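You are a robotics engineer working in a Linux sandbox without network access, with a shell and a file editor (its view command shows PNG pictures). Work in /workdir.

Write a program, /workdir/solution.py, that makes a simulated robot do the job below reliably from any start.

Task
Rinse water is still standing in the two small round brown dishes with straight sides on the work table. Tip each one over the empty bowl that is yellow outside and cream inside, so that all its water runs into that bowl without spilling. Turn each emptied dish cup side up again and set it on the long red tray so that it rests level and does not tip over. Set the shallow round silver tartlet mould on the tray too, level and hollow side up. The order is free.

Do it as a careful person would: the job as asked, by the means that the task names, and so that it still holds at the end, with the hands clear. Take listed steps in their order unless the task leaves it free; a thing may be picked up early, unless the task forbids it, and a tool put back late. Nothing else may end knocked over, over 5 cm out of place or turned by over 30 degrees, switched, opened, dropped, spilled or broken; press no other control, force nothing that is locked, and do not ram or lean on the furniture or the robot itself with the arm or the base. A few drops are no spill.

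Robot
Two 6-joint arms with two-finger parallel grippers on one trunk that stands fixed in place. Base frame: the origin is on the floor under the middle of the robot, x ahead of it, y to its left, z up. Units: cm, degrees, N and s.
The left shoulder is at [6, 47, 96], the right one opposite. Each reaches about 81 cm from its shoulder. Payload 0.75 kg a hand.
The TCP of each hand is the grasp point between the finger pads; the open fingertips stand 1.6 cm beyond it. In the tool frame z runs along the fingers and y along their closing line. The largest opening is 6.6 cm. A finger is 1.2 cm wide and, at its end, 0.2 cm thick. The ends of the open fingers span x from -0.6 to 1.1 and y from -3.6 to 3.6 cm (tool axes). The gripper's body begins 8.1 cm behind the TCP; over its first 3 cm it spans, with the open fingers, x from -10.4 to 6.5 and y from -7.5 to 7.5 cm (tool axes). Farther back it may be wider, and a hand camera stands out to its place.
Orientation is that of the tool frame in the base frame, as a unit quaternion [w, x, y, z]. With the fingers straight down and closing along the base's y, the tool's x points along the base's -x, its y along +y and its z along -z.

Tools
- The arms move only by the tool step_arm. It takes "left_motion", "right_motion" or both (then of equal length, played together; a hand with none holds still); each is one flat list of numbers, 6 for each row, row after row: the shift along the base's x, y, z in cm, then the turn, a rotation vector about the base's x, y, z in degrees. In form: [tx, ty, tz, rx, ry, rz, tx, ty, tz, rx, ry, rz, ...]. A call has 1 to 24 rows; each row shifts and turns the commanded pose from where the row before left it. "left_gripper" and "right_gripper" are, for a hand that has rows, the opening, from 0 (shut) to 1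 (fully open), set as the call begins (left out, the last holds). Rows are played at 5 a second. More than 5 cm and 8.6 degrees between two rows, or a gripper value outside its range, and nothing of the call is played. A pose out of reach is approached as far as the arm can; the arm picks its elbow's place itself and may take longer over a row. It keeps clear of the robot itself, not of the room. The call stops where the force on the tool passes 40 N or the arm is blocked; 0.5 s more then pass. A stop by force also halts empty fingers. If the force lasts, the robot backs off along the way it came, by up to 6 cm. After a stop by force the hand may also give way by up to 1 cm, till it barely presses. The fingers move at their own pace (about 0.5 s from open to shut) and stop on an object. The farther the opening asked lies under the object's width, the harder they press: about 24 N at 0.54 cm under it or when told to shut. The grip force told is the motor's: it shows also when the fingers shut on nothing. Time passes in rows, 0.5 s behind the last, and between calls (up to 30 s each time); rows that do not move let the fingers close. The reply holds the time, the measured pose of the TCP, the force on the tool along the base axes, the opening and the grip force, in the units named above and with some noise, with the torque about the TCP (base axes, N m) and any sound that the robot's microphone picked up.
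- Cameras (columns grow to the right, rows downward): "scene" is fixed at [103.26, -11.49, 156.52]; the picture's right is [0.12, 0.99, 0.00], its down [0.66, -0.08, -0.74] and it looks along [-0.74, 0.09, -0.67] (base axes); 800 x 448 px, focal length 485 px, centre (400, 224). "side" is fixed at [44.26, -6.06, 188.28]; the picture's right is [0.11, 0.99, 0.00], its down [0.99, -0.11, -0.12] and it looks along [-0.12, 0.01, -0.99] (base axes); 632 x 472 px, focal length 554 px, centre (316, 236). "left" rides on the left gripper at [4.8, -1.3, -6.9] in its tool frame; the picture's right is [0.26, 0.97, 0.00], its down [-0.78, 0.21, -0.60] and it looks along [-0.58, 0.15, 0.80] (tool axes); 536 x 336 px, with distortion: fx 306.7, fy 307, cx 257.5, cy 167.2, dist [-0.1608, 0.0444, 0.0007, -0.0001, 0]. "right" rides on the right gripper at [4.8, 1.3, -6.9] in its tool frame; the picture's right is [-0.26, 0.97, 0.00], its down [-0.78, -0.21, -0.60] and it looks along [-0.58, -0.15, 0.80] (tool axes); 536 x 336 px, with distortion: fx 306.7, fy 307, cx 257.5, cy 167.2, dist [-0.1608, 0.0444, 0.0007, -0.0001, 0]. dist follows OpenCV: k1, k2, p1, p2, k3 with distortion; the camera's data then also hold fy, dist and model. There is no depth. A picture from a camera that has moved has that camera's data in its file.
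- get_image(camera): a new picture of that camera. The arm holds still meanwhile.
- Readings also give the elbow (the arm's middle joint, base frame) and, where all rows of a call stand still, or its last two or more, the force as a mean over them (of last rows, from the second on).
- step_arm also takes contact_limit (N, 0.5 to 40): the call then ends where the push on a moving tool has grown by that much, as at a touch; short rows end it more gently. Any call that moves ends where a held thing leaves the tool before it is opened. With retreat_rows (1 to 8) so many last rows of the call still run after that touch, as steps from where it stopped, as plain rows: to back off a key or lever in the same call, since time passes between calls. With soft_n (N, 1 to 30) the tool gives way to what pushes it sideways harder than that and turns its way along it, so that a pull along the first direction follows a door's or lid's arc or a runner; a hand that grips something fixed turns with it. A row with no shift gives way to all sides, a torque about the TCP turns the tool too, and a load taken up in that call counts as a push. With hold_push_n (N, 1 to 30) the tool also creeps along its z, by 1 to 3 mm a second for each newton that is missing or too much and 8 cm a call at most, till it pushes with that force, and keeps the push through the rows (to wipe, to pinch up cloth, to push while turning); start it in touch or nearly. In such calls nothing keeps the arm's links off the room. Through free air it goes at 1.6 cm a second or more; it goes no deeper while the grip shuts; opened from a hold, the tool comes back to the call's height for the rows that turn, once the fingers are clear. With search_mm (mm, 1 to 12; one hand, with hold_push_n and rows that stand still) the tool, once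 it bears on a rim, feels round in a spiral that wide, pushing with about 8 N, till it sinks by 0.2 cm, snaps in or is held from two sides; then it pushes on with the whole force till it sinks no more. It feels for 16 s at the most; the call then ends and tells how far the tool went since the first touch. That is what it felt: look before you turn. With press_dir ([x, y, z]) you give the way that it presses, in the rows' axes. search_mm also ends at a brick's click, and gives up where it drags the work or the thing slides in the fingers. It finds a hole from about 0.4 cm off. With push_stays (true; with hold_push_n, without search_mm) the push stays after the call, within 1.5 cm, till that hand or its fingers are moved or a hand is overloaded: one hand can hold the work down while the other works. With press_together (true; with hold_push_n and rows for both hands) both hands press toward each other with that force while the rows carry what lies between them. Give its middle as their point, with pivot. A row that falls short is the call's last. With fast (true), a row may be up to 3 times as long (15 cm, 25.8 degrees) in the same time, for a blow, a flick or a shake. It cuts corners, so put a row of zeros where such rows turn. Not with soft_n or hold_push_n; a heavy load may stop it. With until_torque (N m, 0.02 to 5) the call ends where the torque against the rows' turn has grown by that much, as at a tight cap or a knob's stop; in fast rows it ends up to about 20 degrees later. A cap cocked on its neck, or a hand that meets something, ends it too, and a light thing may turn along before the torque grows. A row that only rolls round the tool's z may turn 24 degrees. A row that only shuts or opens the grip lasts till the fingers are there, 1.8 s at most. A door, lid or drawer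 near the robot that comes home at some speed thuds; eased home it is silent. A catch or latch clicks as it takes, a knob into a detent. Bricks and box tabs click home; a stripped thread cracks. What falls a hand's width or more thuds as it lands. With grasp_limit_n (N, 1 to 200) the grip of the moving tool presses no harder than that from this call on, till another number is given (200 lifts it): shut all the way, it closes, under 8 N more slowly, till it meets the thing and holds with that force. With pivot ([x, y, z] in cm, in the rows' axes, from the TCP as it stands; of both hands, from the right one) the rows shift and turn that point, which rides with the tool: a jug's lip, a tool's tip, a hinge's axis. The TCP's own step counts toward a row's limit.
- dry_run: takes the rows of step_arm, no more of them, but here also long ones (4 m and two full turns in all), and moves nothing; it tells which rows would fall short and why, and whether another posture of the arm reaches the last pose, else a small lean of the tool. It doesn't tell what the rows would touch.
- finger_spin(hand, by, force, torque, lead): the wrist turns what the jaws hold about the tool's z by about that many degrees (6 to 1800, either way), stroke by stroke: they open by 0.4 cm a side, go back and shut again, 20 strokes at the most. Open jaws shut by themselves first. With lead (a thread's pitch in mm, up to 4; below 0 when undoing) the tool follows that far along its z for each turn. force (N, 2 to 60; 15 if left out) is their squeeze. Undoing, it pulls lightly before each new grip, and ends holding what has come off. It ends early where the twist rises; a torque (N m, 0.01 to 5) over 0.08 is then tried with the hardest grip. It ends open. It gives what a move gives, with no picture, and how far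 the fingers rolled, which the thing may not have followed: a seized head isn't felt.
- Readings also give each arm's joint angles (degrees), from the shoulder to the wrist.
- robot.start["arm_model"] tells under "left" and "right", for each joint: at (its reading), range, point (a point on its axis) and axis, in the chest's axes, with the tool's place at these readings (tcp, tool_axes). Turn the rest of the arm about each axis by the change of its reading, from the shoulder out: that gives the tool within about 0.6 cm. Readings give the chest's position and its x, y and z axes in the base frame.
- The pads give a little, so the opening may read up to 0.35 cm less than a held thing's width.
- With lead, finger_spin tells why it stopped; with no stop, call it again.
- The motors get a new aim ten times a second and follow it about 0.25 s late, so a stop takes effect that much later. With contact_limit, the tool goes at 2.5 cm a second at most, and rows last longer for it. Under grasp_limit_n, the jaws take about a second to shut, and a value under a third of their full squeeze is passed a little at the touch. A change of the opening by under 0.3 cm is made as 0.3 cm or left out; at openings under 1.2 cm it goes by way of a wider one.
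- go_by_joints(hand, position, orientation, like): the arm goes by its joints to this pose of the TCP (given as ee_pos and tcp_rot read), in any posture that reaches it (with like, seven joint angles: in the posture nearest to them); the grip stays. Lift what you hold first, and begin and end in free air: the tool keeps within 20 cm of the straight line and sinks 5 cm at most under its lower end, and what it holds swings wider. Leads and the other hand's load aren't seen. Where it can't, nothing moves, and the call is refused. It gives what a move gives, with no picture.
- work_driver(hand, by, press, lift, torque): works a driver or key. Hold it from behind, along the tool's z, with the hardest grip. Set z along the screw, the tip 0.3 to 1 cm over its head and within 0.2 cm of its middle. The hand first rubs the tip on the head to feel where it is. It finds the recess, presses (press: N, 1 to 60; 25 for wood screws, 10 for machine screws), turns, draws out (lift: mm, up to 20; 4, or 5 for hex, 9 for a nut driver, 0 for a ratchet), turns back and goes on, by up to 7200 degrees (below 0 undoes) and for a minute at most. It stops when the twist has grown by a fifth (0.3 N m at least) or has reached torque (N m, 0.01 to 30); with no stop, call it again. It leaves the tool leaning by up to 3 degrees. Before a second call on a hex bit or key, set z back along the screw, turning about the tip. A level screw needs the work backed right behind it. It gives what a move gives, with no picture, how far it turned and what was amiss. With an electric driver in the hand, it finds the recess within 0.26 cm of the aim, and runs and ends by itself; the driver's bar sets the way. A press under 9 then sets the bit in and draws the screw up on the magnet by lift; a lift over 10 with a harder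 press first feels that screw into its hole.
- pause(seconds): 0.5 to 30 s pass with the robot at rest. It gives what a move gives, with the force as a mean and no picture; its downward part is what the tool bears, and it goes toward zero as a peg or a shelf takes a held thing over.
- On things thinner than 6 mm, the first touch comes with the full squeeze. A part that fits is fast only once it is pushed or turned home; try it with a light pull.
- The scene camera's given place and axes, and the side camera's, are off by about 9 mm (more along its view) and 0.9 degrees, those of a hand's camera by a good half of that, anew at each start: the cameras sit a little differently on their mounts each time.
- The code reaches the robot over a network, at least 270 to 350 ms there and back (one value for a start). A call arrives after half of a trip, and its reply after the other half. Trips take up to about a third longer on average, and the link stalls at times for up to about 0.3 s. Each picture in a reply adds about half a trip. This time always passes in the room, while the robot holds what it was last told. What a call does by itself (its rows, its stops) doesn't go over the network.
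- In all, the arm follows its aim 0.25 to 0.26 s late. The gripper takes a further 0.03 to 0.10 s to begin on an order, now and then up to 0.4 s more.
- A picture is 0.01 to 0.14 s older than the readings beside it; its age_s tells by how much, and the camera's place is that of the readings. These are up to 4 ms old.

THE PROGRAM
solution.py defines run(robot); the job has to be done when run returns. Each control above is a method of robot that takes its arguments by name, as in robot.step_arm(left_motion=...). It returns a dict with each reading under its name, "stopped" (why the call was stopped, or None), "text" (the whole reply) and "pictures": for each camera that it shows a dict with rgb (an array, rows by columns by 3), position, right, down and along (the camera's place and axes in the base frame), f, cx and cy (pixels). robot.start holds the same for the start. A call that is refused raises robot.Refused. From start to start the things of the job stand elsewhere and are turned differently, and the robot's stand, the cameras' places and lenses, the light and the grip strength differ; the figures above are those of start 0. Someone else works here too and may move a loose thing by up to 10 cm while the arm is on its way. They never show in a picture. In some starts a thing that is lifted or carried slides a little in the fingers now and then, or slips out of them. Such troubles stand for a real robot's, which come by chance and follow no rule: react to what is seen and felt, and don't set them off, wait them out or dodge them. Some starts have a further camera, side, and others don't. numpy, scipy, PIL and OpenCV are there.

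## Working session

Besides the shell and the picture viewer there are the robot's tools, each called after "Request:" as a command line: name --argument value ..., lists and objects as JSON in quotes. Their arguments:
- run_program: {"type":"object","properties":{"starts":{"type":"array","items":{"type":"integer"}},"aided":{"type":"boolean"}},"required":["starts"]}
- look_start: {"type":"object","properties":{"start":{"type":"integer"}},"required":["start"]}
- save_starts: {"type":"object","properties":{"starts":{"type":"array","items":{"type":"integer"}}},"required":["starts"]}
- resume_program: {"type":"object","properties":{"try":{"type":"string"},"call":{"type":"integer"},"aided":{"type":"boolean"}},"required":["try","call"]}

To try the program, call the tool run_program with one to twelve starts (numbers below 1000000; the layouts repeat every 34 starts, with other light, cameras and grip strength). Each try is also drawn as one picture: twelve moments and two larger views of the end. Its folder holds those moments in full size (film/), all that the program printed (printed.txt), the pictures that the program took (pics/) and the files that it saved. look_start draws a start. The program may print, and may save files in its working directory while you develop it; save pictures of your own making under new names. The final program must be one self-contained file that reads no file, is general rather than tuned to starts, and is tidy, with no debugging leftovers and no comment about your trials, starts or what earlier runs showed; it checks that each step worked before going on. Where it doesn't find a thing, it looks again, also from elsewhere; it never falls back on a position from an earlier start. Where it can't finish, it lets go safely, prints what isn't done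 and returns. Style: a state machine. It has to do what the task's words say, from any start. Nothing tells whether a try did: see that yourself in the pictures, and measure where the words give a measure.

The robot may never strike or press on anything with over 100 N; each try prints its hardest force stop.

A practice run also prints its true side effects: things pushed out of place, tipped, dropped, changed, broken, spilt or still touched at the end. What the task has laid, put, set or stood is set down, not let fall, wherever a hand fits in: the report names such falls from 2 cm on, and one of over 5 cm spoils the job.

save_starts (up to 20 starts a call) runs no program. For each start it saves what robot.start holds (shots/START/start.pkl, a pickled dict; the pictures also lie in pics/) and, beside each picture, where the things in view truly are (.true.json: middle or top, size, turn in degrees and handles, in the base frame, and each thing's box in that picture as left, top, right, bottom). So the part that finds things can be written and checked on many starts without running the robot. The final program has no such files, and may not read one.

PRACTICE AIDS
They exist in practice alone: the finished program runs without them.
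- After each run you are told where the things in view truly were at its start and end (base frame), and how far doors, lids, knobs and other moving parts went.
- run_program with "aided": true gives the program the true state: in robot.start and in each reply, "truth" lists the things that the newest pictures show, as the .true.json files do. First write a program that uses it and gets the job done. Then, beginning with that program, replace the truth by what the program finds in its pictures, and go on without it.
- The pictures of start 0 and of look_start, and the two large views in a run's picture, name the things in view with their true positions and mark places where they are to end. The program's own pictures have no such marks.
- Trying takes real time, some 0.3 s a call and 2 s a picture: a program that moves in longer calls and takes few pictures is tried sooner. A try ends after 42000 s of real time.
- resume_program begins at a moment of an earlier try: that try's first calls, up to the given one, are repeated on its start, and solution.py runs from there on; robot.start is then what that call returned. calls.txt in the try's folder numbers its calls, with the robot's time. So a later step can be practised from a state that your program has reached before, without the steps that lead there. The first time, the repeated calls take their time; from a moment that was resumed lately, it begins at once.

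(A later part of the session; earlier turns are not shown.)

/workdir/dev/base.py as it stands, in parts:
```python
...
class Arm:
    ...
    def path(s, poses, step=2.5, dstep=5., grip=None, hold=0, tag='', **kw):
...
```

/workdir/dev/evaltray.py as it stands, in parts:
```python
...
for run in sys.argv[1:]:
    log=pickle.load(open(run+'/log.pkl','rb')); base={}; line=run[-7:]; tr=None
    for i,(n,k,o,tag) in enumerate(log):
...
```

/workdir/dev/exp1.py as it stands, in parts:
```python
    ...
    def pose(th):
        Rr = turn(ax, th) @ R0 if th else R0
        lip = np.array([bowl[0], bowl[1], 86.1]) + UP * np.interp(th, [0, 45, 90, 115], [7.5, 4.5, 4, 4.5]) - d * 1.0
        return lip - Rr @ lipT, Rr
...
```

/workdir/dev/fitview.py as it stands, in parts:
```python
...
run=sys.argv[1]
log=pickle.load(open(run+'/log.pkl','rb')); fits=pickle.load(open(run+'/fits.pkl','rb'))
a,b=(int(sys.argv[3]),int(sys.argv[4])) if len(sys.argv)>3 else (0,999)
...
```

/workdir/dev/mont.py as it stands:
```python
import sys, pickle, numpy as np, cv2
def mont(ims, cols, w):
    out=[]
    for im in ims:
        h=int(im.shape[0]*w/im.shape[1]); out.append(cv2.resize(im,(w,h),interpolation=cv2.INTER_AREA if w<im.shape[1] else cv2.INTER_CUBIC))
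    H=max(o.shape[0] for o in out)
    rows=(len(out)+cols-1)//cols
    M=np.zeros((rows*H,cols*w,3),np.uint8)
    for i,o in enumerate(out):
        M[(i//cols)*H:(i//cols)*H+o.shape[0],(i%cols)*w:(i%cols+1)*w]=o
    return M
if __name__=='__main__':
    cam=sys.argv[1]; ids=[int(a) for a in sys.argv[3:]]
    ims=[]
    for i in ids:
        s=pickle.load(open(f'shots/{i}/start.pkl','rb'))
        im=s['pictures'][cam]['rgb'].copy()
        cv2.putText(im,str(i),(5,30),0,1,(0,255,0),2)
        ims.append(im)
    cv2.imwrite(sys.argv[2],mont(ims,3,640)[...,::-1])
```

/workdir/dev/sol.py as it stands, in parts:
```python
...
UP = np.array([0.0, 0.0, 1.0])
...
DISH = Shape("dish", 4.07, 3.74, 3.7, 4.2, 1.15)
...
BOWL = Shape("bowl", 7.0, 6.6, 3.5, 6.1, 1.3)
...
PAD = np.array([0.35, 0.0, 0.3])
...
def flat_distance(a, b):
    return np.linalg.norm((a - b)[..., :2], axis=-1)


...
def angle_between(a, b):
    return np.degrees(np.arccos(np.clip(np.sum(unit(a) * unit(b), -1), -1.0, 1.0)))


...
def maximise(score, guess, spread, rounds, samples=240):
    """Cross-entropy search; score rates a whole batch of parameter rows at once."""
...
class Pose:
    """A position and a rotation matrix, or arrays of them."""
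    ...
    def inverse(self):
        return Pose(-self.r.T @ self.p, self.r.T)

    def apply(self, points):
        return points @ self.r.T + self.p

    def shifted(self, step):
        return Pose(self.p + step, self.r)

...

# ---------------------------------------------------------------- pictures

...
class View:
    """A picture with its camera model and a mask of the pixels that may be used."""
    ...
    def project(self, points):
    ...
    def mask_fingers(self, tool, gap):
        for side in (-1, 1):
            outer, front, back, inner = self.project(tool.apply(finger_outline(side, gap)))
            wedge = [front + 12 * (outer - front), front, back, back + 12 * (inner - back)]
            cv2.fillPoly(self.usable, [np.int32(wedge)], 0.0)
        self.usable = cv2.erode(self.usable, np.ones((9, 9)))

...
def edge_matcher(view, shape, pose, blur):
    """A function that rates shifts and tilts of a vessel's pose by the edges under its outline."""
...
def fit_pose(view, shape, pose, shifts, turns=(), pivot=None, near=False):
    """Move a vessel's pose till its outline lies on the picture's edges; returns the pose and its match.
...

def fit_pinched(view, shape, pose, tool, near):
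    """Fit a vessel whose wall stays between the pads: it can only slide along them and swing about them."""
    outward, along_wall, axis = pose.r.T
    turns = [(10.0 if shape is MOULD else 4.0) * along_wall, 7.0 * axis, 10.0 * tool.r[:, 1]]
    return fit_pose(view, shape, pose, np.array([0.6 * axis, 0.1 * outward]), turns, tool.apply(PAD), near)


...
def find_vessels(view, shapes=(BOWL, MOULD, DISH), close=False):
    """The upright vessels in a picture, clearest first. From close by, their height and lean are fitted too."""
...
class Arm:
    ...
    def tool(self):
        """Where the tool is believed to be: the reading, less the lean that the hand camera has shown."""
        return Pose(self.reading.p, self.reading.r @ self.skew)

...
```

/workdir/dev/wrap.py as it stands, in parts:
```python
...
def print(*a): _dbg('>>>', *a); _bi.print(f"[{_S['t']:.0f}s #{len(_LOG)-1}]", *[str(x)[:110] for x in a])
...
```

```bash
cd /workdir; export OMP_NUM_THREADS=1 OPENBLAS_NUM_THREADS=1
cat > dev/evalslide.py <<'EOF'
import sys, pickle, glob, numpy as np, time
sys.path.insert(0,'dev')
from sol import *
SLIDES=np.arange(0.0,2.5,0.6)
def slide_matches(view, pose, tool):
    shifts, turns = np.array([0.4, 0.0, 0.3])[:, None] * pose.r.T, np.array([5.0, 5.0, 9.0])[:, None] * pose.r.T
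    best = []
    for slide in SLIDES:
        slid = pose.shifted(-slide * pose.axis)
        match = edge_matcher(view, DISH, slid, 0.11)
        def score(rows):
            rows = np.tanh(rows)
            tilts = rows[:, 3:] @ turns
            return match(rows[:, :3] @ shifts + np.cross(np.radians(tilts), slid.p - tool.apply(PAD)), tilts)
        best.append(score(maximise(score, np.zeros(6), np.full(6, 0.7), 5)[None])[0])
    return np.array(best)
for run in sys.argv[1:]:
    fits=pickle.load(open(run+'/fits.pkl','rb')); log=pickle.load(open(run+'/log.pkl','rb')); last=-1
    for f in fits:
        if f['kind'] not in('fit_pinched',) or f['shape']!='dish' or f['call']==last: continue
        last=f['call']; tool=Pose(*f['tool'])
        if f['state']=='grasp': nominal=tool.inverse()@Pose(*f['prior'])
        if f['state']=='recover': continue
        v=View(log[last][2]['pictures'][f['side']]); v.origin,v.axes=f['origin'],f['axes']; v.mask_fingers(tool,f['gap'])
        t=time.time(); P=slide_matches(v,tool@nominal,tool)
        if f['state']=='grasp': ref=P; continue
        c=P-ref; ev=c-c[0]
        print(f'{ev[2:].max():+.2f} {P[2:].max()-P[0]:+.2f}',run[-11:],last,f"{f['state']:9}",P.round(1),ref.round(1),f'{time.time()-t:.1f}',flush=True)
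EOF
(python dev/evalslide.py runs/010_start{4,5,6,7,8,12} runs/009_start{7,1,2,3} > /tmp/a & python dev/evalslide.py runs/010_start{15,19,24,27,31,33} runs/009_start{4,5,6,9} >/tmp/b; wait); cat /tmp/a /tmp/b | wc -l; cat /tmp/a /tmp/b | sort -gr | head -40
```

```text
269
+2.87 +1.87 /009_start7 169 pour      [0.6 0.6 2.3 2.5 2.2] [1.6 1.4 0.5 0.6 0.7] 0.2
+2.46 +1.46 /009_start7 167 pour      [0.9 0.9 2.  2.4 2.3] [1.6 1.4 0.5 0.6 0.7] 0.2
+2.26 +1.26 /009_start7 171 pour      [0.7 1.1 1.3 2.  1.9] [1.6 1.4 0.5 0.6 0.7] 0.2
+2.17 +1.16 /009_start7 161 over_bowl [0.8 1.  1.4 2.  1.7] [1.6 1.4 0.5 0.6 0.7] 0.2
+2.09 +1.08 /009_start7 159 lift      [0.6 0.6 1.4 1.7 1.5] [1.6 1.4 0.5 0.6 0.7] 0.2
+1.98 +0.97 /009_start7 165 pour      [1.2 1.5 1.9 2.2 1.9] [1.6 1.4 0.5 0.6 0.7] 0.2
+1.60 +0.77 /009_start7 173 over_tray [1.  0.8 0.8 1.3 1.8] [1.6 1.4 0.5 0.6 0.7] 0.2
+1.33 +0.33 /009_start7 177 over_tray [1.  0.9 1.2 1.3 1.2] [1.6 1.4 0.5 0.6 0.7] 0.2
+1.11 -0.32 010_start33 109 over_tray [1.7 1.  1.1 1.4 1.3] [1.9 1.  0.7 0.5 0.8] 0.2
+0.95 -0.43 010_start19 60 pour      [1.4 1.2 0.9 1.  0.8] [2.  1.4 0.5 0.8 0.8] 0.3
+0.90 -0.60 010_start19 65 pour      [1.5 1.4 0.9 0.4 0.7] [2.  1.4 0.5 0.8 0.8] 0.3
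+0.89 -0.08 /009_start6 114 pour      [1.7 1.6 1.6 0.7 0.6] [2.2 2.  1.2 1.2 1.5] 0.3
+0.89 -0.07 /009_start6 118 over_tray [1.9 1.8 1.9 1.2 0.9] [2.2 2.  1.2 1.2 1.5] 0.2
+0.86 -0.64 010_start19 67 over_tray [1.8 1.6 1.2 0.8 0.7] [2.  1.4 0.5 0.8 0.8] 0.3
+0.86 -0.26 /009_start1 123 over_tray [1.8 1.7 1.5 1.1 0.7] [2.1 1.8 1.1 0.6 0.9] 0.2
+0.86 -0.18 /009_start6 75 over_tray [1.9 2.  1.7 1.  1.1] [2.  1.6 0.9 0.8 1.2] 0.2
+0.76 -0.17 010_start27 72 over_tray [1.9 1.9 1.7 0.9 1. ] [2.1 1.9 1.2 1.1 1.2] 0.2
+0.75 -0.29 /009_start6 71 pour      [2.  1.9 1.7 0.6 0.5] [2.  1.6 0.9 0.8 1.2] 0.2
+0.71 -0.22 010_start27 67 pour      [2.2 2.2 2.  1.1 0.8] [2.1 1.9 1.2 1.1 1.2] 0.2
+0.70 -0.64 /009_start9 64 pour      [2.3 2.3 1.6 0.9 0.7] [2.5 2.3 1.1 0.9 1. ] 0.2
+0.67 +0.03 010_start31 64 lift      [1.1 0.5 0.8 1.1 1.1] [1.5 0.5 0.5 1.1 1. ] 0.2
+0.66 -0.43 /009_start9 113 pour      [1.7 1.6 1.2 0.6 0.7] [1.4 1.  0.3 0.5 0.5] 0.2
+0.66 +0.20 /010_start4 97 pour      [1.1 1.1 1.  1.3 1.1] [1.2 1.5 0.8 0.7 1. ] 0.2
+0.64 -0.37 /009_start1 121 pour      [2.  1.9 1.6 1.  0.5] [2.1 1.8 1.1 0.6 0.9] 0.2
+0.63 +0.41 010_start31 159 pour      [0.6 0.7 0.4 0.6 1. ] [1.1 0.5 0.3 1.1 1.4] 0.2
+0.60 -0.86 /009_start1 115 pour      [1.9 1.7 1.1 1.  1. ] [2.1 1.8 1.1 0.6 0.9] 0.2
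+0.60 -0.68 010_start33 102 pour      [1.9 1.6 1.3 1.1 0.8] [1.9 1.  0.7 0.5 0.8] 0.2
+0.57 -0.52 010_start27 100 lift      [1.8 1.7 1.1 0.8 1.3] [2.2 1.8 0.9 0.9 1.3] 0.3
+0.55 -0.70 010_start19 57 over_bowl [1.4 0.9 0.5 0.6 0.7] [2.  1.4 0.5 0.8 0.8] 0.3
+0.53 -0.62 010_start12 74 pour      [1.7 1.4 0.9 1.  1. ] [1.8 1.3 0.7 0.8 0.6] 0.2
+0.53 -0.47 /010_start6 109 over_tray [2.1 1.9 1.6 1.2 1.1] [2.2 2.  1.2 1.1 1.5] 0.2
+0.53 -0.45 /009_start3 120 pour      [1.6 1.5 0.7 1.  1.1] [1.6 1.4 0.8 0.7 0.7] 0.2
+0.52 -0.66 010_start15 81 pour      [2.3 2.3 1.6 0.9 0.6] [1.9 1.6 0.7 0.9 0.9] 0.2
+0.52 -0.07 /009_start5 140 over_tray [2.2 2.2 2.1 1.5 1.2] [2.  1.7 1.4 1.2 1.1] 0.2
+0.51 -0.45 /009_start6 112 pour      [2.  1.9 1.6 0.9 0.5] [2.2 2.  1.2 1.2 1.5] 0.2
+0.51 -0.11 /010_start7 118 pour      [1.2 1.  1.1 0.6 1.1] [1.  1.2 0.4 1.2 1.5] 0.2
+0.50 -0.34 /009_start5 73 over_tray [2.1 1.9 1.8 1.5 0.9] [1.8 1.6 1.  0.6 1.1] 0.2
+0.50 -0.25 /010_start6 62 pour      [1.4 1.5 1.2 0.9 0.8] [1.6 1.3 0.8 1.2 1.2] 0.2
+0.50 +0.10 /010_start4 99 pour      [1.6 1.7 1.6 0.5 0.5] [1.2 1.5 0.8 0.7 1. ] 0.2
+0.49 -1.04 010_start24 117 pour      [2.1 1.6 1.1 0.9 1. ] [2.  1.6 0.5 0.5 0.9] 0.2
```

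```bash
cd /workdir; export OMP_NUM_THREADS=1 OPENBLAS_NUM_THREADS=1
python - <<'EOF'
import sys, pickle, glob, numpy as np
sys.path.insert(0,'dev')
from sol import *
for run in sorted(glob.glob('runs/010_start*')):
    F=[f for f in pickle.load(open(run+'/fits.pkl','rb')) if f['kind']=='fit_pinched' and f['shape']=='mould']
    print(run[-7:],' | '.join(f"{a['match']:.1f}/{b['match']:.1f} d{np.linalg.norm(a['pose'][0]-b['pose'][0]):.1f} a{angle_between(a['pose'][1][:,2],b['pose'][1][:,2]):.0f} g{a['gap']}" for a,b in zip(F[::2],F[1::2])))
EOF
grep -h -A22 "\] place" runs/010_start{4,12,33}/debug.txt | grep -c nudge; sed -n '/\] place/,/inspect/p' runs/010_start33/debug.txt | cut -c1-90
```

```text
start12 2.3/2.3 d0.1 a1 g0.49 | 2.6/2.5 d0.1 a2 g0.49 | 3.3/3.1 d0.1 a2 g0.49
start15 1.9/1.9 d0.1 a1 g0.15 | 1.9/1.9 d0.0 a1 g0.15 | 2.3/2.4 d0.0 a0 g0.15
start19 2.4/2.4 d0.0 a0 g0.55 | 2.4/2.4 d0.0 a0 g0.55 | 3.1/3.1 d0.0 a0 g0.14
start24 1.8/1.8 d0.0 a0 g0.49 | 1.9/1.8 d0.1 a1 g0.49 | 2.7/2.7 d0.1 a1 g0.49
start27 2.7/2.7 d0.0 a0 g0.53 | 2.6/2.7 d0.0 a0 g0.52 | 3.4/3.4 d0.0 a0 g0.52
start31 2.0/1.9 d0.1 a2 g0.16 | 1.8/1.8 d0.0 a0 g0.16 | 2.4/2.4 d0.0 a1 g0.16
start33 2.0/1.4 d2.0 a20 g0.55 | 2.1/2.1 d0.1 a1 g0.53 | 2.9/3.0 d0.1 a0 g0.51
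_start4 1.5/1.5 d0.1 a1 g0.15 | 1.5/1.5 d0.0 a0 g0.15 | 2.3/2.2 d0.4 a3 g0.15
_start5 1.5/1.6 d0.4 a7 g0.51 | 1.6/1.6 d0.3 a5 g0.51 | 2.6/2.6 d0.2 a3 g0.16
_start6 2.2/2.0 d0.4 a5 g0.16 | 2.2/2.0 d0.2 a3 g0.16 | 3.0/3.0 d0.1 a1 g0.16
_start7 2.1/2.1 d0.1 a1 g0.52 | 2.1/2.1 d0.0 a0 g0.52 | 2.7/2.7 d0.0 a0 g0.52
_start8 2.3/2.3 d0.1 a1 g0.56 | 2.3/2.1 d0.0 a0 g0.53 | 3.1/3.1 d0.1 a1 g0.53
103
[28s #19] place
      nudge [ 0.1  -0.21 -1.7 ] -> z 85.30 lag [-0.08  0.22  0.15] Fz 5.2
      nudge [-0.  -0.  -0.3] -> z 85.07 lag [-0.11  0.23  0.22] Fz 6.0
      nudge [-0.  -0.  -0.3] -> z 84.66 lag [-0.13  0.26  0.11] Fz 4.5
      nudge [-0.  -0.  -0.3] -> z 84.42 lag [-0.08  0.23  0.17] Fz 4.3
      nudge [-0.  -0.  -0.3] -> z 84.13 lag [-0.13  0.24  0.18] Fz 5.2
      nudge [-0.  -0.  -0.3] -> z 83.85 lag [-0.16  0.24  0.2 ] Fz 5.2
      nudge [-0.  -0.  -0.3] -> z 83.55 lag [-0.14  0.2   0.2 ] Fz 4.4
      nudge [-0.  -0.  -0.3] -> z 83.30 lag [-0.13  0.21  0.25] Fz 5.3
      nudge [-0.  -0.  -0.3] -> z 83.03 lag [-0.16  0.21  0.28] Fz 5.8
      nudge [-0.  -0.  -0.3] -> z 82.86 lag [-0.06  0.16  0.41] Fz 7.8
      nudge [-0.  -0.  -0.3] -> z 82.74 lag [-0.01  0.14  0.59] Fz 7.0
      nudge [-0.  -0.  -0.3] -> z 82.58 lag [0.1  0.1  0.73] Fz 8.2
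      nudge [-0.  -0.  -0.3] -> z 82.42 lag [0.13 0.06 0.87] Fz 10.3
      nudge [-0.  -0.  -0.3] -> z 82.43 lag [ 0.22 -0.    1.18] Fz 12.6
      nudge [0.  0.  0.6] -> z 82.43 lag [ 0.21 -0.    0.58] Fz 5.4
      nudge [-1.51  1.04  7.16] -> z 87.32 lag [-0.36  0.08 -1.68] Fz -4.5
[57s #37] inspect
[113s #67] place
      nudge [ 0.45 -0.39 -1.7 ] -> z 84.04 lag [-0.45  0.45 -0.74] Fz 1.4
      nudge [-0.  -0.  -0.3] -> z 83.87 lag [-0.43  0.45 -0.61] Fz 2.4
      nudge [-0.  -0.  -0.3] -> z 83.84 lag [-0.33  0.34 -0.34] Fz 4.0
      nudge [-0.  -0.  -0.3] -> z 83.61 lag [-0.32  0.33 -0.27] Fz 4.0
      nudge [-0.  -0.  -0.3] -> z 83.37 lag [-0.26  0.27 -0.21] Fz 4.8
      nudge [-0.  -0.  -0.3] -> z 83.35 lag [-0.17  0.22  0.07] Fz 5.8
      nudge [-0.  -0.  -0.3] -> z 83.31 lag [-0.11  0.16  0.33] Fz 8.0
      nudge [-0.  -0.  -0.3] -> z 83.30 lag [-0.08  0.11  0.62] Fz 8.2
      nudge [-0.  -0.  -0.3] -> z 83.29 lag [0.01 0.03 0.91] Fz 10.1
      nudge [-0.  -0.  -0.3] -> z 83.30 lag [0.07 0.01 1.22] Fz 12.8
      nudge [0.  0.  0.6] -> z 83.30 lag [ 0.07 -0.    0.62] Fz 6.0
      nudge [-1.34  2.08  6.94] -> z 87.20 lag [-0.39  0.11 -2.42] Fz -3.9
[137s #81] inspect
[201s #111] place
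      nudge [ 0.3   0.34 -1.7 ] -> z 84.64 lag [-0.6  -0.68 -0.27] Fz 2.5
      nudge [-0.  -0.  -0.3] -> z 84.38 lag [-0.55 -0.65 -0.23] Fz 1.8
      nudge [-0.  -0.  -0.3] -> z 84.38 lag [-0.43 -0.56  0.07] Fz 3.6
      nudge [-0.  -0.  -0.3] -> z 84.12 lag [-0.38 -0.51  0.11] Fz 3.4
      nudge [-0.  -0.  -0.3] -> z 83.78 lag [-0.38 -0.51  0.07] Fz 3.7
      nudge [-0.  -0.  -0.3] -> z 83.77 lag [-0.28 -0.43  0.36] Fz 5.3
      nudge [-0.  -0.  -0.3] -> z 83.76 lag [-0.25 -0.41  0.65] Fz 7.7
      nudge [-0.  -0.  -0.3] -> z 83.79 lag [-0.12 -0.34  0.98] Fz 8.8
      nudge [0.  0.  0.6] -> z 83.77 lag [-0.14 -0.33  0.36] Fz 3.7
      nudge [-2.23 -2.06  6.52] -> z 87.91 lag [-0.42 -0.14 -2.02] Fz -4.0
[221s #123] inspect
```

```bash
cd /workdir; export OMP_NUM_THREADS=1 OPENBLAS_NUM_THREADS=1
cat > /tmp/c.py <<'EOF'
import sys, pickle, numpy as np
sys.path.insert(0,'dev')
from sol import *
from mont import mont
ims=[]
for run in sys.argv[2:]:
    log=pickle.load(open(run+'/log.pkl','rb')); fits={f['call']:f for f in pickle.load(open(run+'/fits.pkl','rb'))}; line=run[-7:]; b=None
    for i,(n,k,o,tag) in enumerate(log):
        for t in o.get('truth') or []:
            if t['name'].startswith('yellow'): b=np.array(t['centre'])+3*UP
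        if n!='get_image' or tag!='over_bowl': continue
        c=k['camera']; v=View(o['pictures'][c])
        if c in('scene','side'):
            S=[s for s in find_vessels(v,(BOWL,)) if flat_distance(s.pose.p,b)<5]
            line+=f" {c}:"+(f'{S[0].match:.1f}' if S else f'--({fit_pose(v,BOWL,Pose(b),np.eye(3)[:2])[1]:.1f})')
            if c=='scene' and not S: u=np.int32(v.project(b)); ims.append(cv2.resize(v.rgb[max(u[1]-60,0):u[1]+60,max(u[0]-80,0):u[0]+80],(320,240)))
        else: line+=' |'
    print(line,flush=True)
cv2.imwrite(sys.argv[1],mont(ims,5,300)[...,::-1])
EOF
(python /tmp/c.py /tmp/a.jpg runs/010_start{4,5,6,7,8,12} > /tmp/a & python /tmp/c.py /tmp/b.jpg runs/010_start{15,19,24,27,31,33} >/tmp/b; wait); cat /tmp/a /tmp/b; python -c "
import cv2,numpy as np
a,b=cv2.imread('/tmp/a.jpg'),cv2.imread('/tmp/b.jpg'); w=max(a.shape[1],b.shape[1]); cv2.imwrite('view/f.jpg',np.vstack([np.pad(x,((0,0),(0,w-x.shape[1]),(0,0))) for x in (a,b)]))"
```

```text
_start4 | scene:2.0 | scene:2.0
_start5 | scene:1.7 | scene:1.8
_start6 | side:1.9 scene:1.7 | side:1.9 scene:1.8
_start7 | side:2.0 scene:1.8 | side:--(1.8) scene:--(1.9)
_start8 | side:1.9 scene:--(1.2) | side:1.9 scene:1.8
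start12 | side:1.9 scene:1.7 | side:1.9 scene:1.7
start15 | side:1.7 scene:1.8 | side:1.7 scene:1.7
start19 | scene:1.6 | scene:1.6
start24 | side:1.6 scene:--(1.2) | side:1.7 scene:1.7
start27 | scene:1.7 | scene:1.9
start31 | scene:1.3 | scene:2.2
start33 | scene:1.8 | scene:1.9
```

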